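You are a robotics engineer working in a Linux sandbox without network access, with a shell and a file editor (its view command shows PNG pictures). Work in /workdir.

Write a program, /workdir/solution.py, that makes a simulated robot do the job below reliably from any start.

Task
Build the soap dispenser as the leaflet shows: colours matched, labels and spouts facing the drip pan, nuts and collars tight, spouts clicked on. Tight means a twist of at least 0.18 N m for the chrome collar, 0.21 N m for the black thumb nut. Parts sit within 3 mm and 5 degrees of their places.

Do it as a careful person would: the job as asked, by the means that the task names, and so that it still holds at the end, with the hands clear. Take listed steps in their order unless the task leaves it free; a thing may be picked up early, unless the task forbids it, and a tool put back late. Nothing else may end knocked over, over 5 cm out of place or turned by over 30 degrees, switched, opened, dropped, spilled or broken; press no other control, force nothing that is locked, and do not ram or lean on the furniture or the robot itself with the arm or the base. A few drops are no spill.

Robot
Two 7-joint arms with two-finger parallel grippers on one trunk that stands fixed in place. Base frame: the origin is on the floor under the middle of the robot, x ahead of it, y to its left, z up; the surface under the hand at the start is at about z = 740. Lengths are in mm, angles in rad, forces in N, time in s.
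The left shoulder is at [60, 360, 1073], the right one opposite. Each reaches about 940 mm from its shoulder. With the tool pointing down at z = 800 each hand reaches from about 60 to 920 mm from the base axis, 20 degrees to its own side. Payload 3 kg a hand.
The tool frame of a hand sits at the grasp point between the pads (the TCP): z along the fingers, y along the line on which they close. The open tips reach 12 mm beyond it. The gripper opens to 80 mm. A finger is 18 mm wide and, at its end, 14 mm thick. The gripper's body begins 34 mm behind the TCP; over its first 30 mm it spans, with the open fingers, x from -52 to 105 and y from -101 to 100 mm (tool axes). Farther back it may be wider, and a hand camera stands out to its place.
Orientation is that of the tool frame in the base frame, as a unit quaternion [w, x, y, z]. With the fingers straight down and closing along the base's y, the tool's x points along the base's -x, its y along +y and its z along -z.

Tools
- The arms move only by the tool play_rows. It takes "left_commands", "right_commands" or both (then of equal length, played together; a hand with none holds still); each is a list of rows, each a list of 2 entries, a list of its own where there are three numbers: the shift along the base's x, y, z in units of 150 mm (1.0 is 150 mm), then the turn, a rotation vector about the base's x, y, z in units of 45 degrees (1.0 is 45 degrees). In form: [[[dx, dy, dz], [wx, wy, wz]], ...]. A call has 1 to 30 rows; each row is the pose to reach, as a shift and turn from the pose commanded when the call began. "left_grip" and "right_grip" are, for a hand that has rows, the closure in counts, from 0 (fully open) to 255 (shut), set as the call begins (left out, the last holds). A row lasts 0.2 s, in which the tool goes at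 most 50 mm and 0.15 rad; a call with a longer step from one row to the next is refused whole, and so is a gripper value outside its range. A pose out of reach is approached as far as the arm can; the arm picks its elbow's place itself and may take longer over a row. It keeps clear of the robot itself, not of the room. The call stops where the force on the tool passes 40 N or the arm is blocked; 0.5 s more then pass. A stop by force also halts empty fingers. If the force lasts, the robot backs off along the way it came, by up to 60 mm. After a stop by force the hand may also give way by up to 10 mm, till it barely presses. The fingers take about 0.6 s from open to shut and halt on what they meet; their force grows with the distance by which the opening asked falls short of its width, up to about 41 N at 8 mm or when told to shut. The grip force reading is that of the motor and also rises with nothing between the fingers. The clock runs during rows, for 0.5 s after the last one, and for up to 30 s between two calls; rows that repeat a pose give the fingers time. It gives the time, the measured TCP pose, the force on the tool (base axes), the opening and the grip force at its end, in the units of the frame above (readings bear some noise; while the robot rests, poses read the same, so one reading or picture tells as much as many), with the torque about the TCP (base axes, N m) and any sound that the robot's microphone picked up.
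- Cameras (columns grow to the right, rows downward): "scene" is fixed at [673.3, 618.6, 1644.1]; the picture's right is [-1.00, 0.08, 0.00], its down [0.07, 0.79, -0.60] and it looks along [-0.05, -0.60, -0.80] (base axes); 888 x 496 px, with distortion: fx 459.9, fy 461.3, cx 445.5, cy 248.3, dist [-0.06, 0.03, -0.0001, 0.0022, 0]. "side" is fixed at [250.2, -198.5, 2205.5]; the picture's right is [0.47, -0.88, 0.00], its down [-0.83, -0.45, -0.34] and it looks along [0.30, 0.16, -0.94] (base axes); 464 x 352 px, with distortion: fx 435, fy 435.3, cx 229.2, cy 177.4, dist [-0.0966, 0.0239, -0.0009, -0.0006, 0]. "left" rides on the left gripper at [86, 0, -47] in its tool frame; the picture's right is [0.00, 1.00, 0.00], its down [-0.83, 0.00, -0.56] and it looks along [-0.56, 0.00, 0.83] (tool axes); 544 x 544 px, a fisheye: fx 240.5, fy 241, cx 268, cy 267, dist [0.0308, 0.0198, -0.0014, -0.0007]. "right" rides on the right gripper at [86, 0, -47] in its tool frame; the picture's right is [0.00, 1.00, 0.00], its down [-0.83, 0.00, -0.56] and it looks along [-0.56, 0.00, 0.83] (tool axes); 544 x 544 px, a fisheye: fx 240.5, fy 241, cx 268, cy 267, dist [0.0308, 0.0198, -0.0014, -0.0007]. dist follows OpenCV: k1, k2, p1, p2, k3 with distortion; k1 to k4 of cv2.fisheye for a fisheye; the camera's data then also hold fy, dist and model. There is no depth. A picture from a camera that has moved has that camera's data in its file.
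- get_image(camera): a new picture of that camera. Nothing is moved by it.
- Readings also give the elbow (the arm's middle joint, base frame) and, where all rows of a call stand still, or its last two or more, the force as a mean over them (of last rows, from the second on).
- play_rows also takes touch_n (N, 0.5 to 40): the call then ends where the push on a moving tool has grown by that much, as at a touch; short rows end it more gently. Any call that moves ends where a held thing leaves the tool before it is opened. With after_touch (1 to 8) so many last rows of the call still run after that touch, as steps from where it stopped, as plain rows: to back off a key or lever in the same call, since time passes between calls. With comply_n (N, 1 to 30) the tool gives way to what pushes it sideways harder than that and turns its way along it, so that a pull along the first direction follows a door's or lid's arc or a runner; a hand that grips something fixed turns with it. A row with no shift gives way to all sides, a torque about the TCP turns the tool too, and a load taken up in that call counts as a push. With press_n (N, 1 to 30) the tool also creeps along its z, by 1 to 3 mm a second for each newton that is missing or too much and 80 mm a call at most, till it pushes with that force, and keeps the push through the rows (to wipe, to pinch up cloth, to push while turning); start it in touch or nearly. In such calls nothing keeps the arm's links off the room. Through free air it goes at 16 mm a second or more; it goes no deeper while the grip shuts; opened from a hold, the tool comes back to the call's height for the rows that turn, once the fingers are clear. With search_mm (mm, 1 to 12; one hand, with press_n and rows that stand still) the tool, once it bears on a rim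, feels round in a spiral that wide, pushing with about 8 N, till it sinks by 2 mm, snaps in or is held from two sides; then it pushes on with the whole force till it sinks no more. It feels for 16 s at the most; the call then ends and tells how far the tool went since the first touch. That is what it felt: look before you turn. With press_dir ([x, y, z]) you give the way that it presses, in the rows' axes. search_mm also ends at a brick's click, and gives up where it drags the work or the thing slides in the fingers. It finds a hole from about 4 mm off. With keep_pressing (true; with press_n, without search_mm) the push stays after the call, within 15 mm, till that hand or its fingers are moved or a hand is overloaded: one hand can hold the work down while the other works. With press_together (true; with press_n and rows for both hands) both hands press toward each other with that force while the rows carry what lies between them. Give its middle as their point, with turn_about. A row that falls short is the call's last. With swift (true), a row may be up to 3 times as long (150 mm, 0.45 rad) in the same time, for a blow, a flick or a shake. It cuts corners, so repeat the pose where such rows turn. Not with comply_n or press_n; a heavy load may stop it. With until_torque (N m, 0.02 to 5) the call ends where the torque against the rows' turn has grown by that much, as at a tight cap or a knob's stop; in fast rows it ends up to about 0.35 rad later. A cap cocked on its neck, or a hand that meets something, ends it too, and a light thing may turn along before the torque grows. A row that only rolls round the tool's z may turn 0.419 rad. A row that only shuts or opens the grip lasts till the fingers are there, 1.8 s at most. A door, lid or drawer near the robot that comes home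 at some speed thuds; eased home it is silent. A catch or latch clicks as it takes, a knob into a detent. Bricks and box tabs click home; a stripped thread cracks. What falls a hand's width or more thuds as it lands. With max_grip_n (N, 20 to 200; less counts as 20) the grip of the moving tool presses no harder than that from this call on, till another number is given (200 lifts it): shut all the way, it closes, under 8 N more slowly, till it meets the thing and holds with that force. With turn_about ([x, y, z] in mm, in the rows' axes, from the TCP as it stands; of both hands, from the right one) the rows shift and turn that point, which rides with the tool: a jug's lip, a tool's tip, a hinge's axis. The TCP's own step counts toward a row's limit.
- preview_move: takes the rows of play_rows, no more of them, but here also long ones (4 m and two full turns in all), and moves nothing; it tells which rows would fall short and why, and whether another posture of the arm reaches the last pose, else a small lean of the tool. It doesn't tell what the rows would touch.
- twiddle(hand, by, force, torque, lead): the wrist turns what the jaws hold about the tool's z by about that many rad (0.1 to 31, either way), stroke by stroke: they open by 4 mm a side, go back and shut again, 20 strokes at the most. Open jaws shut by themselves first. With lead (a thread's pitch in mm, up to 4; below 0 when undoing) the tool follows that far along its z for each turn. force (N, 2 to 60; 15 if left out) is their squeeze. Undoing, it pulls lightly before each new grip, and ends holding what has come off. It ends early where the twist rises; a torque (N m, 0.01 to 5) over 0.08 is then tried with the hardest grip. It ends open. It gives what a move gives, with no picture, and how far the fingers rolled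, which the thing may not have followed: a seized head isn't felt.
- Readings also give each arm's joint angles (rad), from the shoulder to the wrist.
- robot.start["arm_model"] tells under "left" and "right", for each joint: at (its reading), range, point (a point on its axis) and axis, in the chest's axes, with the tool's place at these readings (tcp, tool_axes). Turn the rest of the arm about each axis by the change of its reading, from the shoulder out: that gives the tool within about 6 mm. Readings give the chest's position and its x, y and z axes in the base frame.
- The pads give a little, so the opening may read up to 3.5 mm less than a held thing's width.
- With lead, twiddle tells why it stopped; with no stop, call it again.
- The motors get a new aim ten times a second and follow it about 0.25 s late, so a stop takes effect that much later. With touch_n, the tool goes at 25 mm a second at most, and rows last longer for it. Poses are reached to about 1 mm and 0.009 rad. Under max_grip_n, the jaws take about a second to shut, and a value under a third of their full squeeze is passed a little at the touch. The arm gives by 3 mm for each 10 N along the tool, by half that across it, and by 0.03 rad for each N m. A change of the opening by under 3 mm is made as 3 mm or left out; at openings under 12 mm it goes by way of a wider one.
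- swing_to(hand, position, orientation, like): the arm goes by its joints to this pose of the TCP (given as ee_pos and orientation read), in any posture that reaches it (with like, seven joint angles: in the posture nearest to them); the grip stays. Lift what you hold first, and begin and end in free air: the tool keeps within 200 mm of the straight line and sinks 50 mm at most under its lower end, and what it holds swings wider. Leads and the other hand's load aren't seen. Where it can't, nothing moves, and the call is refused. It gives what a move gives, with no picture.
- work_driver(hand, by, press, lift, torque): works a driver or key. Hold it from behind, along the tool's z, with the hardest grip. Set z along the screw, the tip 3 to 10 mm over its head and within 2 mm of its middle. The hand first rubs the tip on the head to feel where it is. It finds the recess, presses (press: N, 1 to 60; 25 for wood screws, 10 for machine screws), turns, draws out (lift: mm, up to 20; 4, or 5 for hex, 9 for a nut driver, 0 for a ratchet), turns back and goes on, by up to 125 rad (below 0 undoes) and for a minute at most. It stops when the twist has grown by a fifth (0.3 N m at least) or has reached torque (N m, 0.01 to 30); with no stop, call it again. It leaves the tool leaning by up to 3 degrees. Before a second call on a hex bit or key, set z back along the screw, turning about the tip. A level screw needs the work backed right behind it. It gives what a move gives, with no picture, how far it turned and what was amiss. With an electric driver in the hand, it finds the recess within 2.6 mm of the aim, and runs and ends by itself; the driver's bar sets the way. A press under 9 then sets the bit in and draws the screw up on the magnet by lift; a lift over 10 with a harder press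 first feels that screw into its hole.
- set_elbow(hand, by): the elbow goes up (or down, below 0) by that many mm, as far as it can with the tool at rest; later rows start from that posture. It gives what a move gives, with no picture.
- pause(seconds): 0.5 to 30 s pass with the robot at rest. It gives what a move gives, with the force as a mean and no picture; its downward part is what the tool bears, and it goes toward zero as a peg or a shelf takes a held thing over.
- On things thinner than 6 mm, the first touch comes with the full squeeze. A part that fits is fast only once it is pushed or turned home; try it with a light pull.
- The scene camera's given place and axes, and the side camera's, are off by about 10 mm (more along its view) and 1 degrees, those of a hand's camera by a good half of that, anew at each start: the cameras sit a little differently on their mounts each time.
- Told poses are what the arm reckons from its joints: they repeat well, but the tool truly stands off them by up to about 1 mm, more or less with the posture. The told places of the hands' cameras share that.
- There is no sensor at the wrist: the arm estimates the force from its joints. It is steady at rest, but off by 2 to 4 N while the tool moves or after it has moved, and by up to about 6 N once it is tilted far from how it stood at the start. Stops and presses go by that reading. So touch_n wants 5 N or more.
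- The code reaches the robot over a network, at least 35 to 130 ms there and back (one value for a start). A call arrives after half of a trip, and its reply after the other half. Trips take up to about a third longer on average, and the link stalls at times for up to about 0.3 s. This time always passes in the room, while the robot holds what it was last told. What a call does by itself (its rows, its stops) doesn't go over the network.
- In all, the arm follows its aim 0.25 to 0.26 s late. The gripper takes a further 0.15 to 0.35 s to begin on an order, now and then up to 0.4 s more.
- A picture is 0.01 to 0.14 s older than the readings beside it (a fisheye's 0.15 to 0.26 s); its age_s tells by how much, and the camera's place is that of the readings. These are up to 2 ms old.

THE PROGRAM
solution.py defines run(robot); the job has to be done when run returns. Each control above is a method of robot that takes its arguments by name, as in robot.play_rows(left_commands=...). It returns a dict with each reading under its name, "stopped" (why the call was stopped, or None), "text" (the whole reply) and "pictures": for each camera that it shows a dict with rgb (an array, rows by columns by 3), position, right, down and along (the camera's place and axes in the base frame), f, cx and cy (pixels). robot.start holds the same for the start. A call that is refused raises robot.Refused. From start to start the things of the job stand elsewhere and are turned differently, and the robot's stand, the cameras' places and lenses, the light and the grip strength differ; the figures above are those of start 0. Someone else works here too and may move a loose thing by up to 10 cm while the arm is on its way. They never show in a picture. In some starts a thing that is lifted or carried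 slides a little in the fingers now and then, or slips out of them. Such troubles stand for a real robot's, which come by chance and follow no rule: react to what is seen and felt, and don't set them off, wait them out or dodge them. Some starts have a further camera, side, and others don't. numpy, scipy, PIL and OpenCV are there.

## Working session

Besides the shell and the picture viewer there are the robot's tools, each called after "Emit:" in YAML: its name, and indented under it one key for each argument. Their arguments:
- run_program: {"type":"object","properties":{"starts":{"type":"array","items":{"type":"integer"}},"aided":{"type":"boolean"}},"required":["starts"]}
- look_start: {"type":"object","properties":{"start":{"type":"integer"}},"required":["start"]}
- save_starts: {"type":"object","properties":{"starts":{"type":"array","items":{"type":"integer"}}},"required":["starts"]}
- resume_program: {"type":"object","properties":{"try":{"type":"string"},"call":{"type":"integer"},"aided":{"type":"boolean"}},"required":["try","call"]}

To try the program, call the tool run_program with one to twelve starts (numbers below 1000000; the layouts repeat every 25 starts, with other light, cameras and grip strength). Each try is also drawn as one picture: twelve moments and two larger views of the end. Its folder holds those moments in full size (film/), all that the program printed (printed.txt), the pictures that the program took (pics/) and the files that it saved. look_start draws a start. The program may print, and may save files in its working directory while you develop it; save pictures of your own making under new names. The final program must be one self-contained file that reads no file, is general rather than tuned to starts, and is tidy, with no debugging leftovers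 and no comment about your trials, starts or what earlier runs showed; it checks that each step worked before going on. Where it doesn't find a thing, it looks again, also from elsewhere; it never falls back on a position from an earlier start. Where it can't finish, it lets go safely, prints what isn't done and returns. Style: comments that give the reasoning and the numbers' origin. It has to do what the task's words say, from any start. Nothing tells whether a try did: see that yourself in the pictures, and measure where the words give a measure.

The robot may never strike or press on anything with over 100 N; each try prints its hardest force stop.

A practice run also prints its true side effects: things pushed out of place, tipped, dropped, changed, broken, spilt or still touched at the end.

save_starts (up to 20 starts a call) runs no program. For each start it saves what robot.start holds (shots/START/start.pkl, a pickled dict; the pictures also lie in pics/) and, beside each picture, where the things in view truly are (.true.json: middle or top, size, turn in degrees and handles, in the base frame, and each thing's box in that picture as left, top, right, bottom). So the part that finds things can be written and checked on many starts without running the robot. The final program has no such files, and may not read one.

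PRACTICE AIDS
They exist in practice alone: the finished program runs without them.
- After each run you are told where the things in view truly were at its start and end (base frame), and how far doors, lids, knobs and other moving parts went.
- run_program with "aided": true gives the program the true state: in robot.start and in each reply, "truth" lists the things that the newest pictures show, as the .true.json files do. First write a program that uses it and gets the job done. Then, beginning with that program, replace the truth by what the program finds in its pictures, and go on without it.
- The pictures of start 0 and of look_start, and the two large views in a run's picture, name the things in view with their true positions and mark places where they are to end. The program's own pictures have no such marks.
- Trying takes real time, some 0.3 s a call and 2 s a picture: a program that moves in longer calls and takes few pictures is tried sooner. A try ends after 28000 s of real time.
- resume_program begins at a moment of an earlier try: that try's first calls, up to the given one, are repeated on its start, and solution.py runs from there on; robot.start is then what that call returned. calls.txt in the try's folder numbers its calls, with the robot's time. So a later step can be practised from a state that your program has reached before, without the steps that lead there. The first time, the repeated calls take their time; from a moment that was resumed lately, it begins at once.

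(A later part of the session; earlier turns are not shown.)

```bash
cd /workdir && cat src/55_scout.py
```

```text
# --------------------------------------------------------------------------------------------
# Getting about, and looking for things.
# --------------------------------------------------------------------------------------------

HIGH = TABLE + 160           # an empty hand travels with its tips over a flask, wherever that is put


class Trouble(Exception):
    """A step did not go as it should. The message tells what was seen or felt."""


class Slip(Trouble):
    def __init__(self):
        super().__init__("it slipped out of the fingers")


class Missing(Trouble):
    """A part was looked for everywhere in vain."""


class Scout:
    """Moves the hands through free air, and keeps the world up to date with their cameras."""

    # For the left hand, from the mat's middle: x, y, height, yaw, lean and its heading. The right
    # hand does the same mirrored. Together they see each spot of the table from several sides.
    SURVEY = ((-75, 130, 212, 0, 0, 0), (-35, 70, 202, -10, 22, 0), (-65, 400, 222, 20, 0, 0),
              (-15, 330, 222, 70, 12, 90), (5, 330, 227, -90, 0, 0), (-75, 130, 187, -90, 25, -90),
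              (-65, 220, 197, -140, 22, 90), (15, 190, 237, -180, 0, 0))

    def __init__(self, robot):
        self.robot, self.readings, self.world = robot, dict(robot.start), World()
        self.arms = [Arm(robot, self.readings, name, robot.start["arm_model"][name]) for name in ("left", "right")]
        self.planner = Planner(self.world, self.arms)
        self.surveys = 0

    def travel(self, arm, T, gap=None, rest=0, again=True):
        if self.world.mat.T is None:
            rows = arm.sweep(arm.pose, T)
        elif arm.part:
            # A load is carried low, unless something whose place isn't known may be in its way.
            load = place(arm.hold, arm.part.kind.skin[::len(arm.part.kind.skin) // 200 + 1])
            hanging = -(load @ T[2, :3]).min()
            rows = self.planner.route(arm, T, load, HIGH - 30 + hanging if self.missing() else 0)
        else:
            rows = self.planner.route(arm, T, lowest=HIGH)
        stopped = arm.play(rows + [T] * rest, gap)
        if arm.part and not arm.holding:
            raise Slip()
        if apart(arm.pose, T)[0] > 5:
            if stopped or not again:
                raise Trouble(f"the {arm.name} hand did not get there ({stopped})")
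            # Nothing was in its way, so a joint is at its end. High up, the arm can change its posture.
            arm.line(raised(arm.pose, max(1020 - arm.pose[2, 3], 0)))
            arm.straighten()
            self.travel(arm, T, gap, rest, again=False)

    def park(self, arm):
        """Out of the other arm's way, and clear of the table and the wall."""
        T = tool_at((470, arm.side * 430, 1020))
        if self.world.mat.T is not None:
            T = tool_at((520, 670 if arm.side > 0 else self.world.mat.T[1, 3] - 470, 1030))
        if max(apart(arm.pose, T)) > 5:
            self.travel(arm, T)
        if arm.skew > 0.35:
            arm.straighten()

    def look(self, arm, T=None, gap=None):
        """A picture from where the hand is, or from a pose. A picture is up to 0.26 s old, so the
        hand rests for two rows first."""
        if T is not None:
            self.park(self.arms[arm is self.arms[0]])
            if arm.skew > 0.8 and not arm.part and arm.pose[2, 2] < -0.98:
                self.park(arm)
            self.travel(arm, T, gap, rest=2)
        arm.view = View(self.robot.get_image(camera=arm.name)["pictures"][arm.name], arm.camera, arm.told, arm.gap)
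        return arm.view

    def survey(self):
        """Pictures of the whole table; each time from somewhat other places."""
        views, (dx, dy, spin) = [], ((0, 0, 0), (-40, -60, 25), (25, 50, -25))[self.surveys % 3]
        self.surveys += 1
        for arm in self.arms:
            for x, y, z, yaw, lean, towards in self.SURVEY:
                T = tool_at(place(self.world.mat.T, (x + dx, arm.side * (y + dy), z)), arm.side * (yaw + spin), leaning(lean, arm.side * towards))
                T = arm.drawn_in(T, 12)
                if arm.reaches(T):
                    views.append(self.look(arm, T, 80))
        return views

    def missing(self):
        return [part for part in self.world.parts
                if part.T is None and part not in (self.world.leaflet, *(arm.part for arm in self.arms))]

    def search_table(self, views, strict=1.0):
        x, y, _ = self.world.mat.T[:3, 3]
        self.world.search(self.missing(), views, (x - 203, y - 570), (x + 262, y + 570), strict)
        self.find_labels(views)

    def find_labels(self, views):
        for part in self.world.known():
            if part.faces is not None:
                self.world.find_label(part, views)

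    def begin(self):
        """Find the mat, learn from it how the cameras sit, and find the kit."""
        world, views = self.world, []
        for x, y, z in ((470, 430, 1020), (560, 250, 1080), (620, 400, 1080)):
            views += [self.look(arm, tool_at((x, arm.side * y, z))) for arm in self.arms]
            if world.find_mat(views) > 0.25:
                break
            world.mat.T = None
        else:
            raise Trouble("the mat is not to be seen")
        views, mat, base, bar = self.survey(), world.mat, world.base, world.bar
        calibrate(views, [mat], lambda thing: Solids(), (30, 20, 12, 8, 5, 4), "teal")
        calibrate(views, [mat], lambda thing: Solids(), (5, 4, 3, 3, 2))
        # The kit comes with the base in the mat's middle and with the bar, the tiles and the pumps
        # in their holders. That is tried first; what isn't seen there is searched for like the rest.
        base.T, bar.T = mat.T @ shift(35, 0, 12), world.holders(bar)[0]
        others = lambda thing: world.solids(thing)
        calibrate(views, [mat, base, bar], others, (5, 4, 4, 3, 3, 2.5, 2, 2))
        for arm in self.arms:
            centre_on_pads(arm.camera, views)
        calibrate(views, [mat, base, bar], others, (4, 3, 2.5, 2, 2), mounts=False)
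        world.find_leaflet(views)
        for part in (base, bar, *world.tiles, *world.pumps):
            for T in world.holders(part) if part.T is None else [part.T]:
                near = world.best_views(part, T, views)
                evidence, T = world.refine(part, T, near, FLAT) if near else (0, T)
                part.T = None
                if evidence > part.kind.seen:
                    part.find(T, near)
                    break
        self.search_table(views)

    def look_round(self, points, count, heights, normals=None, without=None):
        """Pictures of the points from different sides, with the TCP at any of the heights."""
        world, centre, choices = self.world, points.mean(0), []
        others, relief = world.solids(without), world.relief()
        for arm in self.arms:
            tools = np.array([arm.drawn_in(tool_at((*centre[:2], z), yaw) @ shift(back, 0, 0), 10)
                              for yaw in range(0, 360, 30) for z in heights for back in (0, 45)])
            room = np.isfinite(self.planner.cost(arm, raised(tools, -15), 70, 90, 15, relief))
            for T in tools[room]:
                view = arm.view.moved(T)
                sight = view.eye - points
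                square_on = 1 if normals is None else np.maximum((unit(sight) * normals).sum(1) - 0.25, 0)
                worth = (view.sees(points) & ~others.hide(points, view.eye, 2)) * square_on / (sight ** 2).sum(1)
                if worth.any():
                    choices.append([worth, unit(view.eye - centre), arm, T])
        if not choices:
            raise Trouble("no camera can get a view of it")
        chosen, need = [], np.ones(len(points))
        while choices and len(chosen) < count:
            # What has been seen matters less from then on, and a change of arms takes time.
            best = max(choices, key=lambda c: c[0] @ need * (1 if any(c[2] is d[2] for d in chosen) else 0.7))
            chosen.append(best)
            need[best[0] > 0] *= 0.5
            choices = [c for c in choices if angle_between(c[1], best[1]) > 28]
        return [self.look(arm, T, 80) for _, _, arm, T in sorted(chosen, key=lambda c: (c[2] is not chosen[0][2], c[2].twist(c[3])))]

    def review(self, point):
        """Look at all that is within reach of a drop or of someone's 10 cm from a point. What is
        no longer where it was is searched for there, with all else that is missing."""
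        world = self.world
        spots = np.array([(point[0] + x, point[1] + y, 0) for x in range(-120, 121, 40) for y in range(-120, 121, 40)], float)
        spots[:, 2] = world.relief().at(spots) + 8
        views = self.look_round(spots[spots[:, 2] > TABLE], 5, (HIGH, HIGH + 45))
        self.confirm([part for part in world.known() if np.linalg.norm((part.middle - point)[:2]) < 120 + part.kind.radius], views)
        world.search([part for part in self.missing() if part.last is not None], views, point[:2] - 200, point[:2] + 200)
        self.find_labels(views)

    def confirm(self, parts, views):
        """Fit parts anew. Those count as lost whose place is well in view and bears no sign of them."""
        world = self.world
        if world.base in parts and world.base.placed:
            evidence, T = world.refine_base(views)
            if evidence > world.base.kind.seen and world.base.off(T) > 1.5:
                world.move(world.base, T)
        for part in parts:
            near = world.best_views(part, part.T, views)
            if near and part not in (world.base, world.leaflet) and not world.locked(part):
                evidence, T = world.refine(part, part.T, near, SNUG if part.placed else FLAT)
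                if evidence > part.kind.seen:
                    if not part.placed and part.off(T) > 2:
                        part.T, part.views, part.inspected = T, near, False
                elif evidence < (0.4 if part.placed else 0.8) * part.kind.seen and world.witness(part, T, near)[1] > 30:
                    part.lose()

    def measure_hosts(self, part):
        """Measure from several sides where the base stands, and the part on it that this one goes on."""
        world, base = self.world, self.world.base
        points = place(base.T, base.shape.edges[::10, :3])
        views = self.look_round(np.vstack([points, place(part.seat, part.shape.edges[::10, :3])]), 4, (HIGH, HIGH + 45), without=base)
        evidence, T = world.refine_base(views)
        if evidence < base.kind.seen:
            # What stands on the base is left out of the search for it, and then moved with it.
            views = self.survey()
            with world.supposing({other: None for other in world.known() if other.placed}):
                world.search([base], views, points.mean(0)[:2] - 280, points.mean(0)[:2] + 280)
                T = base.T
            if T is None:
                raise Missing("the base is nowhere to be seen")
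        world.move(base, T)
        if part.host is not base:
            world.move(part.host, world.refine(part.host, part.host.T, views, SNUG)[1])

    def find(self, part):
        """Look for a lost part: first round the place where it was, then twice over the whole table.
        In the end a fainter sign of it will do, as it is looked at closely before it is touched."""
        if part.T is None and part.last is not None:
            self.review(place(part.last, part.kind.middle))
        for strict in (1.0, 0.75):
            if part.T is None:
                self.search_table(self.survey(), strict)
        if part.T is None:
            raise Missing("it is nowhere to be seen")

    def close_ups(self, part):
        top = place(part.T, part.kind.skin)[:, 2].max()
        return self.look_round(place(part.T, part.shape.edges[::len(part.shape.edges) // 20 + 1, :3]), 3,
                               top + np.array([45, 80, 120, 160]), without=part)

    def inspect(self, part, views=None):
        """How a part leans or lies is only told well enough from close by."""
        views, middle, wide = views or self.close_ups(part), part.middle, 45 + part.kind.radius
        part.last, part.T = part.T, None
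        self.world.search([part], views, middle[:2] - wide, middle[:2] + wide, 0.85)
        if part.T is None:
            part.ghosts.append(middle)
            part.lose()
            raise Trouble("it is not where it was")
        part.inspected = len(views) > 1
        self.find_labels(views)

    def look_at_face(self, part, face):
        """A picture of the place where the label is if the part has this pose."""
        points = place(face, part.kind.label.reshape(-1, 3)[::4])
        return self.look_round(points, 1, points[:, 2].mean() + np.array([40, 80, 125]), -face[:3, 0], part)

    def look_for_label(self, part):
        """Look at the places that have not been seen well, until the label is found."""
        for face in part.T @ part.kind.likes:
            k = np.abs(part.T @ part.kind.likes - face).sum((1, 2)).argmin()      # the pose turns as more is seen
            if part.faces is not None and part.faces[k, 1] < 0.15:
                self.find_labels(self.look_at_face(part, face))
```

```bash
cd /workdir && cat src/20_parts.py src/40_arm.py
```

```text
# --------------------------------------------------------------------------------------------
# The kit. Sizes were measured in close-up pictures. A part's frame has z up and x away from the
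# drip pan, as it sits in the dispenser.
# --------------------------------------------------------------------------------------------

TABLE, MAT = 740.0, 8.0                    # the table's height (from the task), the mat's thickness
PITCH, POSTS = 72.0, 130.0                 # from the middle pocket to the next, and to a post
POCKETS = {"green": PITCH, "orange": 0.0, "purple": -PITCH}      # as on the leaflet

# Where the kit's holders keep its parts, in the mat's frame.
HOLDERS = {"bar": [(123, 0, 12)], "tile": [(-120, y, 0) for y in (205, 275, 345)], "pump": [(110, y, 94) for y in (-230, -285, -340)]}

# Rows of points on a flask's label and on a tile's lettering; and the four turns that leave the
# part's outline as it is, but not its label.
LABELS = {"flask": (np.array([[(-24.5, y, z) for y in np.linspace(-10, 10, 7)] for z in np.linspace(38, 71, 9)]),
                    np.array([turn(Z, 90 * k) for k in range(4)])),
          "tile": (np.array([[(-2.0, y, z) for y in np.linspace(-16, 16, 33)] for z in (17, 18, 19)]),
                   np.array([np.eye(4)] + [about((0, 0, 14), turn(axis, 180)) for axis in (Z, X, Y)]))}

# By how much a threaded part sinks till it is tight, the thread's pitch, the TCP's height over the
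# tight part (the pads then cover it from first to last), its width, and the twist asked for (N m).
THREADS = {"nut": types.SimpleNamespace(sink=6.9, pitch=1.25, height=16, width=27, twist=0.21),
           "collar": types.SimpleNamespace(sink=5.5, pitch=2.75, height=18, width=34, twist=0.18)}


def hand_solids(gap):
    """The gripper in its tool frame: fingers (the first four solids), body, camera and wrist."""
    s = Shape()
    for side in (np.eye(4), turn(Z, 180)):
        s.block((-9, gap / 2, -7), (9, gap / 2 + 14.5, 12.25), frame=side)
        s.block((-10.5, gap / 2 + 1, -36), (10.5, gap / 2 + 26, -7), frame=side)
    s.block((-22, -102, -110), (22, 102, -34))
    s.block((-52, -17, -78), (-22, 17, -42))
    s.block((-45, -45, -210), (45, 45, -105), is_round=True)
    s.block((22, -17, -80), (105, 17, -47))
    return s.solids


def pads_shape():
    """The outline of the two black pads at full opening, as the hand's camera sees it."""
    s = Shape(1)
    for side in (1, -1):
        corners = np.array([(8.8, 43, 9.5), (8.8, 49.6, 9.5), (8.8, 49.6, -4.95),
                            (-10.35, 49.6, -4.95), (-10.35, 43, -4.95)]) * (1, side, 1)
        for a, b in zip(corners, corners[1:]):
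            s.line(a + unit(b - a), b - unit(b - a), X - Z, Z - X)
    return s


def mat_shape():
    s = Shape(12)
    s.box((-160, -390, -MAT), (160, 390, 0), foot=False)
    return s


def bench_shape():
    """In the mat's frame: the table, the mat, and what is fixed on and beside it."""
    s = Shape()
    s.block((-194, -594, -60), (420, 594, -MAT))
    s.block((-160, -390, -MAT), (160, 390, 0))
    s.block((90, -368, 90), (130, -202, 94))                     # the pump rack
    for y in (-368, -206):
        s.block((90, y, 0), (130, y + 4, 90))
    for y in (205, 275, 345):                                    # tile holders
        s.block((-125, y - 25, 0), (-115, y + 25, 9))
    for y in (-100, 100):                                        # the bar's rests
        s.block((105, y - 5, 0), (141, y + 5, 12))
    for y in (-215, -280, -345):                                 # pegs
        s.block((22, y - 3, 0), (28, y + 3, 9), is_round=True)
    s.block((72, 426, -MAT), (360, 610, 70))                     # the tub of cloths
    s.block((95, 440, 70), (330, 595, 85))
    s.block((-600, -700, -60), (-165, -605, 600))                # the wall to the robot's right
    return s


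def leaflet_shape():
    """An A3 sheet on a stand that slopes by 60 degrees, with 10 mm to spare at each side."""
    s = Shape(12)
    s.box((0, -220, -5), (305, 220, 1), frame=turn(Y, -60))
    s.block((-5, -220, 0), (5, 220, 8))
    return s


def base_shape():
    s = Shape(5)
    s.box((-100.4, -146.2, -12), (31.1, 146.2, 0), 1, crease=False)
    for y in POCKETS.values():
        for k in range(4):
            wall = shift(0, y, 0) @ turn(Z, 90 * k)
            s.block((25, -27.6, 0), (27.6, 27.6, 20.5), frame=wall)      # its flared lip shows no sharp edge
        for x in (-40, -32):                                     # the walls of the tile's slot
            s.block((x, y - 25, 0), (x + 2, y + 25, 10))
    for y in (-POSTS, POSTS):
        s.spacing = 4
        s.cylinder(8, 0, 90, centre=(0, y), ends=(1,))
        s.spacing = 2
        s.cylinder(4, 90, 107, 0.5, centre=(0, y), ends=(1,))
    return s


def bar_shape():
    s = Shape(5)
    s.box((-21, -145, 0), (21, 145, 5), 0.3, solid=False)
    s.spacing = 3
    for y in POCKETS.values():
        s.ring(13, 5, 1, -1, centre=(0, y))
    for y in (-POSTS, POSTS):
        s.ring(4.2, 5, 1, -1, centre=(0, y))
    for x in (-21, 13):
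        s.block((x, -145, 0), (x + 8, 145, 5))
    for y0, y1 in ((-145, -85.5), (-58.5, -13.5), (13.5, 58.5), (85.5, 145)):
        s.block((-13, y0, 0), (13, y1, 5))
    return s


def pan_shape():
    s = Shape(4)
    s.box((-23.5, -95, 0), (23.5, 95, 14), 1, crease=False, solid=False)
    s.block((-23.5, -95, 0), (23.5, 95, 4), 1)
    for k, (u, v) in enumerate([(23.5, 95), (95, 23.5)] * 2):
        s.block((u - 3, -v, 0), (u, v, 14), 1, turn(Z, 90 * k))
    return s


def grid_shape():
    s = Shape(6)
    for x in np.linspace(-18, 18, 5):
        s.box((x - 1.5, -87, 0), (x + 1.5, 87, 8), foot=abs(x) > 17)
    s.spacing = 2
    for y in (-91, -2, 87):
        s.box((-19.5, y, 0), (19.5, y + 4, 8), foot=y != -2)
    s.box((-2, -12, 8), (2, 12, 20), foot=False)
    return s


def tile_shape():
    s = Shape(2)
    s.box((-2, -22, 0), (2, 22, 28), 0.5, crease=False)
    return s


def flask_shape():
    s = Shape(3)
    s.box((-24, -24, 0), (24, 24, 90), 5, crease=False)
    s.spacing = 2
    s.cylinder(12, 90, 111, 0.7, ends=(1,))
    s.ring(8.5, 111, 1, -1)
    return s


def pump_shape():
    """The origin is under the flange."""
    s = Shape(1.5)
    s.cylinder(4, 11, 31, 0.5, ends=(1,))
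    s.cylinder(7, 2, 11, 0.5, ends=(1,))
    s.cylinder(12, 0, 2, 0.3)
    s.spacing = 3
    s.cylinder(7.5, -26, 0, ends=(-1,))
    s.cylinder(2.5, -90, -26, ends=())
    return s


def collar_shape():
    """Its side is a mirror and shows no edges; its top does."""
    s = Shape(2)
    s.block((-17, -17, 0), (17, 17, 17), 1, is_round=True)
    s.ring(16, 18, 1)
    s.ring(7.6, 18, 1, -1)
    return s


def nut_shape():
    """A knurled disc on a hub."""
    s = Shape(2)
    s.cylinder(8, 0, 4, ends=(-1,))
    s.cylinder(13.5, 4, 14.5, 0.5)
    s.ring(4, 14.5, 1, -1)
    s.ring(4, 0, -1, -1)
    return s


def spout_shape():
    s = Shape(2)
    s.cylinder(11.5, 0, 23.2, 1)
    s.ring(4.5, 0, -1, -1)
    s.box((-57.5, -3.8, -3.3), (-10, 3.8, 3.3), 0.7, shift(0, 0, 19.2) @ turn(Y, -4.2), crease=False)
    return s


class Kind:
    """What is known of a kind of part.

    entry: how far over its place it can first catch on a rim. fold: in how many turns about z it
    is the same part (0: in any turn); looks: the same for its outline alone. lying: the turns that
    bring it to rest in other ways than upright. seen: the evidence that it has to reach, which is
    more than other things of the kit give for its shape.
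    """

    def __init__(self, name, shape, entry=0.0, fold=1, looks=None, tone=None, lying=(), seen=0.3):
        self.name, self.shape, self.entry, self.fold, self.tone, self.seen = name, shape, entry, fold, tone, seen
        self.looks = fold if looks is None else looks
        self.label, self.likes = LABELS.get(name, (None, np.eye(4)[None]))
        self.skin = shape.solids.skin(3 if np.ptp(shape.edges[:, :3]) < 350 else 40)
        self.middle = (self.skin.min(0) + self.skin.max(0)) / 2
        self.radius = np.linalg.norm(self.skin - self.middle, axis=1).max()
        self.rests = [self.resting(R) for R in (np.eye(4), *lying)]
        self.stands = name not in ("tile", "pump")               # these need a holder to stay upright
        self.unheld = [rest for rest in self.rests if self.stands or abs(rest[2, 2]) < 0.5]

    def resting(self, R):
        """The pose that is turned so and has its lowest point at height 0."""
        return shift(0, 0, -place(R, self.skin)[:, 2].min()) @ R

    def nearest_rest(self, T):
        """The way of resting that is nearest to a pose, be it turned about its z to a like outline."""
        spins = np.arange(self.looks) * 360 / self.looks if self.looks else [heading(T[2]) - 90]
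        return max((rest @ turn(Z, -spin) for rest in self.rests for spin in spins), key=lambda rest: rest[2, :3] @ T[2, :3])

    def levelled(self, T):
        """The pose, tipped about the part's middle onto its nearest side."""
        return about(place(T, self.middle), swing((T @ inverse(self.nearest_rest(T)))[:3, 2], Z)) @ T


KINDS = {kind.name: kind for kind in (
    Kind("leaflet", leaflet_shape()),
    Kind("base", base_shape()),
    Kind("pan", pan_shape(), 5, 2, seen=0.55),
    Kind("grid", grid_shape(), 10.5, 2, seen=0.37),
    Kind("tile", tile_shape(), 8, 1, 2, lying=[turn(Y, 90), turn(Y, -90), turn(Y, 180)]),
    Kind("flask", flask_shape(), 21, 1, 4, lying=[turn(X, 90)]),
    Kind("bar", bar_shape(), 21, 2, seen=0.5),
    Kind("nut", nut_shape(), 5, 0, tone="black", lying=[turn(X, 90), turn(X, 180)]),
    Kind("pump", pump_shape(), 26, 0, lying=[turn(X, 84)]),
    Kind("collar", collar_shape(), 9, 0, seen=0.5),
    # On its side a spout rests on its cylinder and the tip of its arm; upside down, on its top.
    Kind("spout", spout_shape(), 11, lying=[turn(Y, -8) @ turn(X, 90), turn(Y, -8) @ turn(X, -90), turn(X, 180)]))}


# --------------------------------------------------------------------------------------------
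# The arms.
# --------------------------------------------------------------------------------------------

DOWN = turn(Y, 180)          # fingers straight down, the camera on the robot's side
ROW_MM, ROW_DEG, ROWS = 48.0, 8.3, 30      # a little under play_rows' 50 mm and 0.15 rad


def tool_at(position, yaw=0.0, pointing=-Z):
    """A tool pose: turned by yaw about the vertical, then leaned to point the given way."""
    return shift(position) @ swing(-Z, pointing) @ turn(Z, yaw) @ DOWN


def leaning(degrees, towards):
    """The direction that leans from straight down by so much, towards the given heading."""
    a, b = np.radians([degrees, towards])
    return np.array([np.sin(a) * np.cos(b), np.sin(a) * np.sin(b), -np.cos(a)])


def between(A, B, step=ROW_MM, angle=ROW_DEG):
    """Poses on the straight way from A (left out) to B."""
    distance, degrees = apart(A, B)
    n = max(1, int(np.ceil(max(distance / step, degrees / angle))))
    way = np.r_[B[:3, 3] - A[:3, 3], rotation_vector(B @ inverse(A))]
    return [about(A[:3, 3], screw(way * k / n)) @ A for k in range(1, n + 1)]


class Arm:
    """One arm: what it can reach, and its moves. All arms share the latest readings."""

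    # From arm_model: shoulder to elbow and elbow to wrist, the wrist's offset from the tool's
    # axis, how far behind the TCP that is, and the forearm's slant against its own joint axis.
    UPPER, FORE, OFFSET, BEHIND, SLANT = 326.6, 392.8, 88.0, 207.0, 12.1

    def __init__(self, robot, readings, name, model):
        self.robot, self.readings, self.name = robot, readings, name
        self.side = 1 if name == "left" else -1
        self.shoulder = np.add(readings["chest position"], model["point"][1])
        self.last_joint = np.array(model["range"][6])
        self.camera = Camera()
        self.view = None                   # its camera's latest picture
        self.part = self.hold = None       # what it holds, and that part's pose in the tool's frame
        self.width = 0.0                   # of that part, between the pads
        self.heard = ""                    # the sounds that came with its moves

    def read(self, key):
        return self.readings[f"{self.name}_{key}"]

    @property
    def told(self):
        w, *v = self.read("orientation")
        return pose(self.read("ee_pos"), Rotation.from_quat([*v, w]).as_matrix())

    @property
    def pose(self):
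        return self.camera.drift @ self.told

    @property
    def gap(self):
        return self.read("finger_gap")

    @property
    def holding(self):
        """The opening may read 3.5 mm under a held thing's width; empty jaws shut to 0."""
        return max(self.width - 4.5, 0.8) < self.gap < self.width + 2.5 and self.read("finger_force") > 8

    def twist(self, T):
        """The tool's yaw against the arm's own plane, which the last joint has to make up."""
        x, z = T[..., :3, 0], T[..., :3, 2]
        level = x - (x[..., 2:] / (z[..., 2:] - 1.000001)) * (z - Z)
        out = T[..., :3, 3] - self.BEHIND * z - self.shoulder
        degrees = np.degrees(np.arctan2(-level[..., 1], -level[..., 0]) - np.arctan2(out[..., 1], out[..., 0]))
        middle = self.side * np.degrees(self.last_joint.mean())
        return middle + wrap(degrees - middle)

    def posture(self, T):
        """For tool poses: mm of reach to spare, degrees to spare at the wrist, the wrist's place."""
        z = T[..., :3, 2]
        out = T[..., :3, 3] - self.BEHIND * z - self.shoulder
        across = out - z * (out * z).sum(-1, keepdims=True)
        wrist = out - self.OFFSET * unit(across)
        span = np.linalg.norm(wrist, axis=-1)
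        spare = self.UPPER + self.FORE - span
        cosine = (span ** 2 + self.FORE ** 2 - self.UPPER ** 2) / (2 * span * self.FORE)
        forearm = np.degrees(np.arcsin(wrist[..., 2] / span) - np.arccos(np.clip(cosine, -1, 1))) - self.SLANT
        pitch = np.degrees(np.arctan2(z[..., 2], (z * unit(out * [1, 1, 0])).sum(-1)))
        pitch = np.where(pitch > 0, pitch - 360, pitch)
        lean = np.degrees(np.arccos(np.clip(-z[..., 2], -1, 1)))
        # A lean is partly made by the forearm's roll, which uses up some of the last joint's range.
        half = np.degrees(np.ptp(self.last_joint)) / 2
        roll = half - np.abs(self.twist(T) - self.side * np.degrees(self.last_joint.mean())) - 0.3 * lean
        # The sixth joint lets the tool point up to 33 degrees beyond the forearm.
        return spare, np.minimum(roll, 33 - (pitch - forearm)), wrist + self.shoulder

    def reaches(self, T, spare=2.5):
        """Within 15 degrees of a joint's end the arm starts to give up position for turn."""
        length, degrees, _ = self.posture(T)
        return (length >= spare) & (degrees >= 15)

    def drawn_in(self, T, spare=2.5):
        """The pose, moved towards the shoulder as far as it takes to bring it within reach."""
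        for _ in range(3):
            T = shift(unit((self.shoulder - T[:3, 3]) * [1, 1, 0]) * max(spare - self.posture(T)[0], 0)) @ T
        return T

    def sweep(self, A, B):
        """Poses from A (left out) to B through free air: the long way round where the wrist needs
        it, and drawn in towards the shoulder where the straight way is out of reach."""
        twists = self.twist(A), self.twist(B)
        n = max(1, np.linalg.norm(B[:3, 3] - A[:3, 3]) / ROW_MM, abs(twists[1] - twists[0]) / 20,
                angle_between(A[:3, 2], B[:3, 2]) / 10)
        share = np.linspace(0, 1, 4 * int(np.ceil(n)) + 1)
        wanted = min(12, self.posture(A)[0], self.posture(B)[0])
        fine = [A]
        for s in share[1:-1]:
            T = tool_at(A[:3, 3] * (1 - s) + B[:3, 3] * s, 0, A[:3, 2] * (1 - s) + B[:3, 2] * s)
            fine.append(self.drawn_in(T @ turn(Z, self.twist(T) - twists[0] * (1 - s) - twists[1] * s), wanted))
        return self.pace(fine + [B])

    @staticmethod
    def pace(fine):
        """Rows as long as are allowed, evenly along a finely given way."""
        steps = [apart(A, B) for A, B in zip(fine, fine[1:])]
        time = np.cumsum([0] + [max(d / ROW_MM, a / ROW_DEG, 1e-9) for d, a in steps])
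        rows = []
        for t in np.linspace(0, time[-1], int(np.ceil(time[-1])) + 1)[1:]:
            k = min(np.searchsorted(time, t), len(time) - 1)
            A, B = fine[k - 1], fine[k]
            way = np.r_[B[:3, 3] - A[:3, 3], rotation_vector(B @ inverse(A))]
            rows.append(about(A[:3, 3], screw(way * (t - time[k - 1]) / (time[k] - time[k - 1]))) @ A)
        return rows

    def play(self, poses, gap=None, **options):
        """Go through the poses. Returns why the arm stopped, or None. The rows are reckoned from the
        measured pose, which takes out what the arm fell short by; under load its aim stays ahead.
        No pose is asked for that is out of reach: it could pull the elbow through straight."""
        origin, poses = self.pose, [self.drawn_in(T, 0.5) for T in poses]
        for first in range(0, len(poses), ROWS):
            batch = poses[first:first + ROWS]
            rows = [[((T[:3, 3] - origin[:3, 3]) / 150).tolist(),
                     (rotation_vector(T @ inverse(origin)) / (np.pi / 4)).tolist()] for T in batch]
            if gap is not None:
                options[self.name + "_grip"] = int(round(255 * (1 - gap / 80)))
            reply = self.robot.play_rows(**{self.name + "_commands": rows}, **options)
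            self.readings.update(reply)
            self.heard += reply.get("heard") or ""
            if reply["stopped"]:
                return reply["stopped"]
            origin = batch[-1]
        return None

    def line(self, T, step=ROW_MM, rest=0, **options):
        return self.play(between(self.pose, T, step) + [T] * rest, **options)

    def roll(self, degrees, step, pitch, **options):
        """Turn clockwise about the vertical, sinking with a thread. No error in the pose is taken
        out: against a part that is held, that would drag the base along."""
        start, angles = self.pose, np.linspace(0, degrees, int(np.ceil(abs(degrees) / step)) + 1)[1:]
        return self.play([shift(0, 0, -pitch * a / 360) @ about(start[:3, 3], turn(Z, -a)) @ start for a in angles], **options)

    def grip(self, gap, **options):
        return self.play([self.pose], gap=gap, **options)

    def feel(self):
        """Press down and feel round in a spiral. Returns whether what is held sank into its place."""
        return "sank" in (self.play([self.pose] * 3, press_n=8, search_mm=3, press_dir=[0, 0, -1]) or "")

    @property
    def skew(self):
        """How far the upper arm is rolled (rad). posture() takes the elbow to be straight up, at 0."""
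        return abs(self.read("joint angles")[2])

    def straighten(self):
        """Bring the elbow back up; the arm's own choice lets it wander off in the course of many moves."""
        pose = dict(position=self.read("ee_pos"), orientation=self.read("orientation"))
        self.readings.update(self.robot.swing_to(hand=self.name, like=[-0.6, 0.1, 0, 2.1, 0, 1, -0.6], **pose))
```

```bash
cd /workdir && cat src/34_world.py
```

```text
# --------------------------------------------------------------------------------------------
# The robot's picture of the bench: which part is where.
# --------------------------------------------------------------------------------------------

# Doubts for fit(), in mm and degrees along and about x, y and z.
FLAT = (6, 6, 0.1, 0.05, 0.05, 8)          # it lies flat and may only have slid
FREE = (6, 6, 4, 6, 6, 8)
SNUG = (1.2, 1.2, 0.3, 0.3, 0.3, 1.5)      # it sits in its place, which leaves it a little play
CLOSE_UP = (9, 7, 5, 4, 3, 2, 1.5)         # reaches for fit(), in pixels, when the camera is near


class Part:
    def __init__(self, kind, colour=None, y=0.0):
        self.kind, self.shape, self.y = KINDS[kind], KINDS[kind].shape, y
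        self.tone = colour or self.kind.tone
        self.name = f"{colour} {kind}" if colour else kind
        self.T = None                      # its pose; None while that isn't known
        self.last = None                   # where it was last known to be
        self.host = self.on_host = None    # the part that it goes on, and its place in that one's frame
        self.fitted = False                # whether the hand felt it go into its place
        self.placed = self.tight = False   # whether it was seen there, and is screwed or clicked fast
        self.thread = THREADS[kind].sink if kind in THREADS else 0.0
        self.turned = 0.0                  # how far it has been screwed on
        self.retried = False               # whether its place has been measured anew
        self.misses = []                   # tool poses with which something went wrong
        self.ghosts = []                   # places where the fingers did not find it
        self.lose()

    def lose(self):
        self.last, self.T, self.placed = self.last if self.T is None else self.T, None, False
        self.views = []                    # the pictures that its pose is from
        self.inspected = False             # whether those were taken from close by, from several sides
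        # Until its label is found: for each place where that may be, what was seen there.
        self.faces = None if self.kind.label is None else np.zeros((4, 2))

    def find(self, T, views):
        """Of the poses with the same outline, the one is taken that is turned least from the last."""
        self.T, self.views = min(T @ self.kind.likes, key=lambda like: 0 if self.last is None else apart(like, self.last)[1]), views

    def off(self, T):
        """By how much a pose differs from the part's own, where that is most."""
        return np.linalg.norm(place(T, self.kind.skin) - place(self.T, self.kind.skin), axis=1).max()

    @property
    def done(self):
        """A spout is left with half of the 5 degrees that the task allows; the rest is for the eye's error."""
        return self.placed and (self.tight and abs(self.yaw) < 2.5 if self.kind.name == "spout" else self.tight or not self.thread)

    @property
    def yaw(self):
        """How far it is turned from its place."""
        return wrap(self.kind.fold * heading((inverse(self.seat) @ self.T)[:3, 0])) / max(self.kind.fold, 1)

    @property
    def seat(self):
        """Its place; until it is tight, on top of its thread."""
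        host = self.host.T if self.host.placed else self.host.seat
        if self.host.kind.name == "flask":                       # it may stand a little askew in its pocket
            host = pose(host[:3, 3], self.host.seat[:3, :3])
        return host @ self.on_host @ shift(0, 0, 0 if self.tight else self.thread)

    @property
    def sits(self):
        """Whether it is in its place as nearly as pictures tell; a thread may still be undone."""
        x, y, z = place(inverse(self.seat), self.T[:3, 3])
        return self.upright and np.hypot(x, y) < 2.5 and -2.5 - self.thread * (not self.tight) < z < 2.5 and abs(self.yaw) < 4 and self.faces is None

    @property
    def upright(self):
        return self.T[2, 2] > np.cos(np.radians(4))

    @property
    def middle(self):
        return place(self.T, self.kind.middle)

    @property
    def solids(self):
        return self.shape.solids.at(self.T)


class World:
    def __init__(self):
        self.mat = types.SimpleNamespace(shape=mat_shape(), T=None)
        self.bench = bench_shape().solids
        self.leaflet, self.base, self.pan, self.grid, self.bar = map(Part, ("leaflet", "base", "pan", "grid", "bar"))
        self.tiles, self.flasks, self.spouts = ([Part(kind, colour, y) for colour, y in POCKETS.items()]
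                                                for kind in ("tile", "flask", "spout"))
        self.pumps, self.collars = ([Part(kind) for _ in POCKETS] for kind in ("pump", "collar"))
        self.nuts = [Part("nut"), Part("nut")]
        # In the order in which they are looked for: what is easy to tell comes first.
        self.parts = [self.base, self.bar, self.leaflet, *self.tiles, *self.pumps, *self.flasks, self.pan,
                      self.grid, *self.spouts, *self.nuts, *self.collars]
        self.reliefs = {}

    def known(self, *without):
        return [part for part in self.parts if part.T is not None and part not in without]

    def solids(self, *without):
        return sum((part.solids for part in self.known(*without)), self.bench.at(self.mat.T))

    @contextlib.contextmanager
    def supposing(self, poses):
        """For a while, take parts to be at other poses, or (None) not to be there at all."""
        before = {part: part.T for part in poses}
        for part in poses:
            part.T = poses[part]
        yield
        for part in poses:
            part.T = before[part]

    def loose(self, *without):
        return [part for part in self.known(self.leaflet, *without) if not part.placed]

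    def holders(self, part):
        """The part's poses in the free holders for its kind."""
        poses = [self.mat.T @ shift(at) for at in HOLDERS.get(part.kind.name, ())]
        return [T for T in poses if all(np.linalg.norm(other.middle - place(T, part.kind.middle)) > 25 for other in self.known(part))]

    def locked(self, part):
        """Whether a part is held fast by a thread or a click, its own or that of a part over it."""
        over = {"flask": self.nuts, "bar": self.nuts, "pump": [collar for collar in self.collars if collar.host is part.host]}
        return any(other.tight for other in over.get(part.kind.name, [part]))

    def relief(self, *without):
        """The relief of all that is known; that of the bench and the last one made are kept."""
        key = b"".join(part.T.tobytes() for part in self.known(*without))
        if self.reliefs.get("key") != key:
            if self.reliefs.get("mat") is not self.mat.T:
                self.reliefs.update(mat=self.mat.T, bench=Relief(self.bench.at(self.mat.T)).z)
            loose = sum((part.solids for part in self.known(*without)), Solids())
            self.reliefs.update(key=key, all=Relief(loose, self.reliefs["bench"]))
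        return self.reliefs["all"]

    def ground(self, *without):
        """The height on which a thing may rest at given points: the relief without its thin walls."""
        level = cv2.morphologyEx(self.relief(*without).z, cv2.MORPH_OPEN, np.ones((11, 11)))
        return Relief(Solids(), np.maximum(level, TABLE)).at

    def best_views(self, part, T, views, count=6):
        """The views that show a part at this pose largest."""
        others, points = self.solids(part), place(T, part.shape.edges[::len(part.shape.edges) // 12 + 1, :3])
        worth = [(view.sees(points) & ~others.hide(points, view.eye, -1)).mean()
                 / np.linalg.norm(points.mean(0) - view.eye) ** 2 for view in views]
        return [views[k] for k in np.argsort(worth)[::-1][:count] if worth[k] > 0.1 * max(worth)]

    def witness(self, part, T, views):
        """From 0 for no sign of a part at this pose to 1 for every edge in its place; and how much
        of its edges is in view, in points as seen from 200 mm."""
        others = self.solids(part)
        agreement, weight = np.sum([(0, 0)] + [view.evidence(part.shape, T, others, part.tone) for view in views], axis=0)
        return agreement / (weight + 3), weight

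    def evidence(self, part, T, views):
        return self.witness(part, T, views)[0]

    def refine(self, part, T, views, doubt, reaches=(5, 4, 3, 2, 1.5), axes=np.eye(3)):
        """Fit a part from a guess some mm off. Gives (evidence, pose)."""
        others = self.solids(part)
        if part.tone in HUES and doubt[0] > 3:                   # the edge of a colour is found from farther off
            T = fit(part.shape, T, views, others, doubt, pose(place(T, part.kind.middle), axes), (14, 10, 7), part.tone)
        T = fit(part.shape, T, views, others, doubt, pose(place(T, part.kind.middle), axes), reaches)
        return self.evidence(part, T, views), T

    def refine_swivelled(self, part, T, *arguments, most=9):
        """The same for a part that was in hand. A spout may have swivelled on its round body by more
        than one fit can follow its thin arm."""
        turns = range(-most, most + 1, 3) if part in self.spouts else (0,)
        return max((self.refine(part, T @ turn(Z, degrees), *arguments) for degrees in turns), key=lambda result: result[0])

    def move(self, part, T):
        """Note that a part has moved, with all that sits on it."""
        for other in self.known():
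            if other.placed and other.host is part:
                self.move(other, T @ inverse(part.T) @ other.T)
        part.T = T

    def refine_base(self, views):
        """Fit the base together with all that sits on it, which hides much of it. Gives (evidence, pose)."""
        whole, placed = Shape(), [part for part in self.known() if part.placed]
        for part in placed:
            whole.join(part.shape, inverse(self.base.T) @ part.T)
        others = self.solids(*placed)
        T = fit(whole, self.base.T, views, others, FLAT, reaches=CLOSE_UP)
        agreement, weight = np.sum([view.evidence(whole, T, others) for view in views], axis=0)
        return agreement / (weight + 3), T

    def label_shares(self, part, views):
        """For each place where a part's label may be: how much of it was seen bare, and at all."""
        shares, others = np.zeros((4, 2)), self.solids(part)
        for (k, face), view in itertools.product(enumerate(part.T @ part.kind.likes), views):
            points = place(face, part.kind.label)
            sight = view.eye - points.mean((0, 1))
            square_on, uv, points = -face[:3, 0] @ unit(sight), view.project(points), points.reshape(-1, 3)
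            weight = (view.sees(points) & ~others.hide(points, view.eye, 3)) * square_on * 200 ** 2 / (sight @ sight)
            if part.kind.name == "flask" and square_on > 0.25:
                shares[k] += np.mean(weight * sample(view.tones[part.tone], uv).ravel() / 255), weight.mean()
            elif part.kind.name == "tile" and weight.min() > 0.9:                # only close-ups show its letters
                # White letters make the colour's paleness go up and down along the row: by 0.045 or
                # more, against 0.02 on a bare face.
                rgb = sample(view.image, uv).mean(0)
                paleness = rgb.min(1) / (rgb.max(1) + 1)
                rough = np.std(paleness - ndimage.gaussian_filter1d(paleness, 3))
                shares[k] += weight.mean() * np.array([np.exp(-(rough / 0.027) ** 2), 1])
        return shares

    def find_label(self, part, views):
        """Turn a part's pose to put the label where it is likeliest. That is sure once the label is
        seen, or three of its four places are seen bare."""
        likes = part.kind.likes
        bare, weight = (faces := part.faces + self.label_shares(part, views)).T
        # A label shows under a sixth of the flask's colour; a bare face, even with glare, over a quarter.
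        share = np.where(weight > 0.08, bare / (weight + 1e-9), 0.23)
        turned = np.array([apart(part.T @ like, part.T if part.last is None else part.last)[1] for like in likes])
        best = likes[np.argmin(share + 1e-5 * turned)]
        part.T, part.faces = part.T @ best, faces[[np.abs(likes - best @ like).sum((1, 2)).argmin() for like in likes]]
        if share.min() < 0.2 or (share > 0.26).sum() == 3:
            part.faces = None

    def examine(self, part, T, views, ground):
        """Fit a part as lying flat and, on uneven ground, also as leaning. Gives (evidence, pose)."""
        skin, middle = place(T, part.kind.skin), place(T, part.kind.middle)
        heights = ground(middle + (skin - middle) * 1.2)
        heights = heights[heights < skin[:, 2].min() + 25]
        if not len(heights):
            return 0.0, T
        results = [self.refine_resting(part, shift(0, 0, z - skin[:, 2].min()) @ T, views, ground, FLAT)
                   for z in {np.percentile(heights, share, method="nearest") for share in (30, 70)}]
        if np.ptp(heights) > 3:
            results.append(self.refine_resting(part, settle(part.kind, T, ground), views, ground))
        if part.last is not None and (self.relief(part).at(skin) - ground(skin)).max() > 3:      # it fell on thin walls
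            results.append(self.refine_resting(part, settle(part.kind, T, self.relief(part).at), views, ground))
        return max(results, key=lambda result: result[0])

    def refine_resting(self, part, T, views, ground, doubt=FREE):
        """Fit a part that has to end on the ground, neither over nor in it, and leaning by under 50
        degrees. A fit that is free in all six ways has to do a little better than a flat one."""
        evidence, T = self.refine(part, T, views, doubt)
        skin, rest = place(T, part.kind.skin), part.kind.nearest_rest(T)
        under, lean = self.relief(part).at(skin, 1), angle_between(rest[2, :3], T[2, :3])
        if doubt is FREE and lean < 12 and np.ptp(under) < 1:    # there is nothing for it to lean on
            T = part.kind.levelled(T)
            return self.refine_resting(part, raised(T, under[0] - place(T, part.kind.skin)[:, 2].min()), views, ground, FLAT)
        floating, sunk = np.percentile(skin[:, 2] - under, 1), np.percentile(ground(skin, -3) - skin[:, 2], 98)
        return evidence - 0.02 * (doubt is FREE) - 0.03 * max(floating - 2, 0) - 0.08 * max(sunk - 2, 0) - (lean > 50), T

    def polish(self, part, evidence, T, views, ground):
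        """A fit can catch on the wrong edges: try again from around it while that helps."""
        for _ in range(3):
            rest = part.kind.nearest_rest(T)
            R, middle = T @ inverse(rest), place(T, part.kind.middle)
            along, across = np.ptp(place(rest, part.kind.skin), axis=0)[:2] / 12 + 4
            hops = [shift(k * along, 0, 0) for k in (1, -1)] + [shift(0, k * across, 0) for k in (1, -1)]
            if part.kind.looks or rest[2, 2] < 0.9:
                hops += [turn(Z, k * min(25, 800 / part.kind.radius)) for k in (1, -1)]
            level = shift(middle) @ swing(R[:3, 2], Z) @ pose(axes=R[:3, :3])
            results = [self.examine(part, level @ hop @ pose(axes=rest[:3, :3]) @ shift(-part.kind.middle), views, ground)
                       for hop in hops]
            if R[2, 2] < 0.99:
                results += [self.refine_resting(part, about(middle, turn(axis, k)) @ T, views, ground)
                            for axis in (X, Y) for k in (0, 10, -10)]
            best = max(results, key=lambda result: result[0])
            if best[0] < evidence + 0.015:
                break
            evidence, T = best
        return evidence, T

    def caught(self, part, views):
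        """Fits for a part that was last over a holder or its own place: in it, or caught on top of it."""
        entry = part.kind.entry
        for T in self.holders(part) + ([part.seat] if part.host and part.host.placed else []):
            if np.linalg.norm((T - part.last)[:2, 3]) < 100 and (near := self.best_views(part, T, views)):
                for height, doubt in ((0, FLAT), (0, FREE), (entry / 2, FREE), (entry, FREE)):
                    evidence, fitted = self.refine(part, raised(T, height), near, doubt)
                    # An empty place has some edges like the part's own, so it takes more to count.
                    yield evidence - 0.05 - 0.03 * (doubt is FREE), fitted, near

    def search(self, parts, views, low, high, strict=1.0):
        """Look for lost parts between two corners (x, y); those that are found get their pose."""
        ground = self.ground()
        flat = Layers(views, low, high, ground)
        # A part that leans on a step has its foot on the lower ground beside it.
        lowest = lambda cells: ndimage.minimum_filter(ground(cells), 29)
        stepped = Layers(views, low, high, lowest)
        by_a_step = np.ptp([f(flat.cells[..., 2], 15) for f in (ndimage.minimum_filter, ndimage.maximum_filter)], axis=0) > 3
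        for part in parts:
            kind, results = part.kind, []

            def merit(result):
                evidence, T, _ = result
                return evidence - 0.06 * sum(np.linalg.norm(place(T, kind.middle) - ghost) < 8 for ghost in part.ghosts)

            def consider(layers, rest, count, fitter, allowed=True):
                span = 360 if rest[2, 2] ** 2 < 0.99 else 360 / kind.looks if kind.looks else 1
                # The turn between two tries moves the part's end by under two cells.
                yaws = np.arange(0, span, min(200 / kind.radius, 12))
                seeds = [seed for seed in layers.find(part.shape, rest, yaws, part.tone, 14, allowed)
                         if not self.collides(part, seed[1], 0.12)]
                for score, T in seeds[:count]:
                    near = self.best_views(part, T, views)
                    if near and score > 0.4 * seeds[0][0]:
                        evidence, T = fitter(part, T, near, ground)
                        if not self.collides(part, T):
                            # It is likeliest upright, and not on top of something else.
                            perched = place(T, kind.skin)[:, 2].min() > TABLE + MAT + 3
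                            results.append((evidence - 0.03 * (1 - T[2, 2]) - 0.12 * perched * (part.last is None), T, near))
                results.sort(key=merit, reverse=True)

            if part.last is not None and (near := self.best_views(part, part.last, views)):
                evidence, T = self.refine_resting(part, part.last, near, ground)
                results += [] if self.collides(part, T) else [(evidence, T, near)]
            for rest in kind.unheld:
                consider(flat, rest, 4 if rest[2, 2] > 0.9 else 2, self.examine)
            if not results or merit(results[0]) < kind.seen + 0.15:
                if kind.radius < 45:
                    for degrees, axis in itertools.product((22, 44, 66), (X, -X, Y, -Y) if kind.looks else (X,)):
                        consider(stepped, kind.resting(turn(axis, degrees)), 2, self.refine_resting, by_a_step)
                else:                      # a long part may bridge two things as high as the base
                    consider(flat, raised(kind.unheld[0], 12), 2, self.examine)
            if results and results[0][0] > 0.5 * kind.seen:
                results[0] = *self.polish(part, *results[0], ground), results[0][2]
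            if part.last is not None:
                results += self.caught(part, views)
            if results and merit(best := max(results, key=merit)) > strict * kind.seen:
                part.find(*best[1:])

    def collides(self, part, T, share=0.04):
        """Whether more than a share of a part at this pose would be inside others, or it is off the table."""
        bench = self.bench.at(self.mat.T)
        others = sum((other.solids for other in self.known(part)), bench.only(slice(2, None)))
        skin = place(T, part.kind.skin[::len(part.kind.skin) // 150 + 1])
        on_table = bench.only([0]).distance(np.r_[skin.mean(0)[:2], TABLE - 1][None])[0] < 0
        distance = others.distance(skin)
        middles = np.reshape([other.middle for other in self.known(part)], (-1, 3))
        swallows = (part.shape.solids.at(T).distance(middles) < -4).any()
        return not on_table or swallows or (distance < -1).mean() > share or (distance < 1).mean() > 0.4 + share

    def find_mat(self, views):
        """Roughly, as the place where a teal rectangle of its size fits best. Gives how well, up to 1."""
        cells = np.stack(np.meshgrid(np.arange(350, 1250, 5.0), np.arange(-950, 950, 5.0), [TABLE + MAT], indexing="ij"), -1)[:, :, 0]
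        teal, total = np.zeros((2, *cells.shape[:2]), np.float32)
        for view in views:
            weight = view.sees(cells.reshape(-1, 3), 4).reshape(total.shape) * (400 / np.linalg.norm(cells - view.eye, axis=-1)) ** 4
            teal, total = teal + weight * sample(view.tones["teal"], view.project(cells)) / 255, total + weight
        teal, best = (teal / (total + 0.003)).astype(np.float32), 0
        patch = np.stack(np.meshgrid(*[np.arange(-460, 461, 5.0)] * 2, [-1], indexing="ij"), -1).reshape(-1, 3)
        for yaw in range(-15, 16, 3):
            distance = self.mat.shape.solids.at(turn(Z, yaw)).distance(patch).reshape(185, 185)
            # Teal counts most just inside the rim, and against it just outside.
            pattern = np.where(distance < 0, 1 + 2 * (distance > -25), -3 * (distance < 25))
            score = cv2.filter2D(teal, -1, (pattern / pattern[distance < 0].sum()).astype(np.float32), borderType=cv2.BORDER_CONSTANT)
            if score.max() > best:
                best, self.mat.T = score.max(), shift(cells.reshape(-1, 3)[score.argmax()]) @ turn(Z, yaw)
        return best

    def find_leaflet(self, views):
        """Its print, slid down the slope to the table, falls on the line of its foot."""
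        behind = place(self.mat.T, (260, 0, 80))
        views = [view for view in views if np.linalg.norm(view.project(behind) - view.centre) < 190]
        x, y, z = place(inverse(self.mat.T), triangulate(views)).T
        foot = x - (z + MAT) / np.tan(np.radians(60))
        keep = (foot > 150) & (foot < 300) & (z > 10) & (np.abs(y) < 400)
        if keep.sum() > 20:
            slope, at_middle = siegelslopes(foot[keep], y[keep])
            middle = np.percentile(y[keep & (np.abs(foot - slope * y - at_middle) < 4)], [1, 99]).mean()
            self.leaflet.T = self.mat.T @ shift(at_middle + slope * middle, middle, -MAT) @ turn(Z, -np.degrees(np.arctan(slope)))


def settle(kind, T, ground):
    """Let a part down onto uneven ground: tip it, with its top kept in place, while its middle sinks."""
    skin = kind.skin[::len(kind.skin) // 400 + 1]
    top = place(T, kind.middle)
    top[2] = place(T, skin)[:, 2].max()
    for limit in (0.15, 0.15, 0.08, 0.03):
        points = place(T, skin)
        arm, room = points - points.mean(0), points[:, 2] - ground(points)
        keep = room > -12                  # what is higher than that stands beside it, not under it
        if not keep.any():
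            break
        sink, *tip = linprog([1, 0, 0], -np.c_[room * 0 + 1, arm[:, 1], -arm[:, 0]][keep], room[keep],
                             bounds=[(None, None), (-limit, limit), (-limit, limit)]).x
        T = about(np.r_[top[:2], points[:, 2].mean()] if limit < 0.1 else top, screw(np.r_[0, 0, 0, tip, 0])) @ T
        T = shift(0, 0, points[:, 2].mean() + sink - place(T, skin)[:, 2].mean()) @ T
    return T
```

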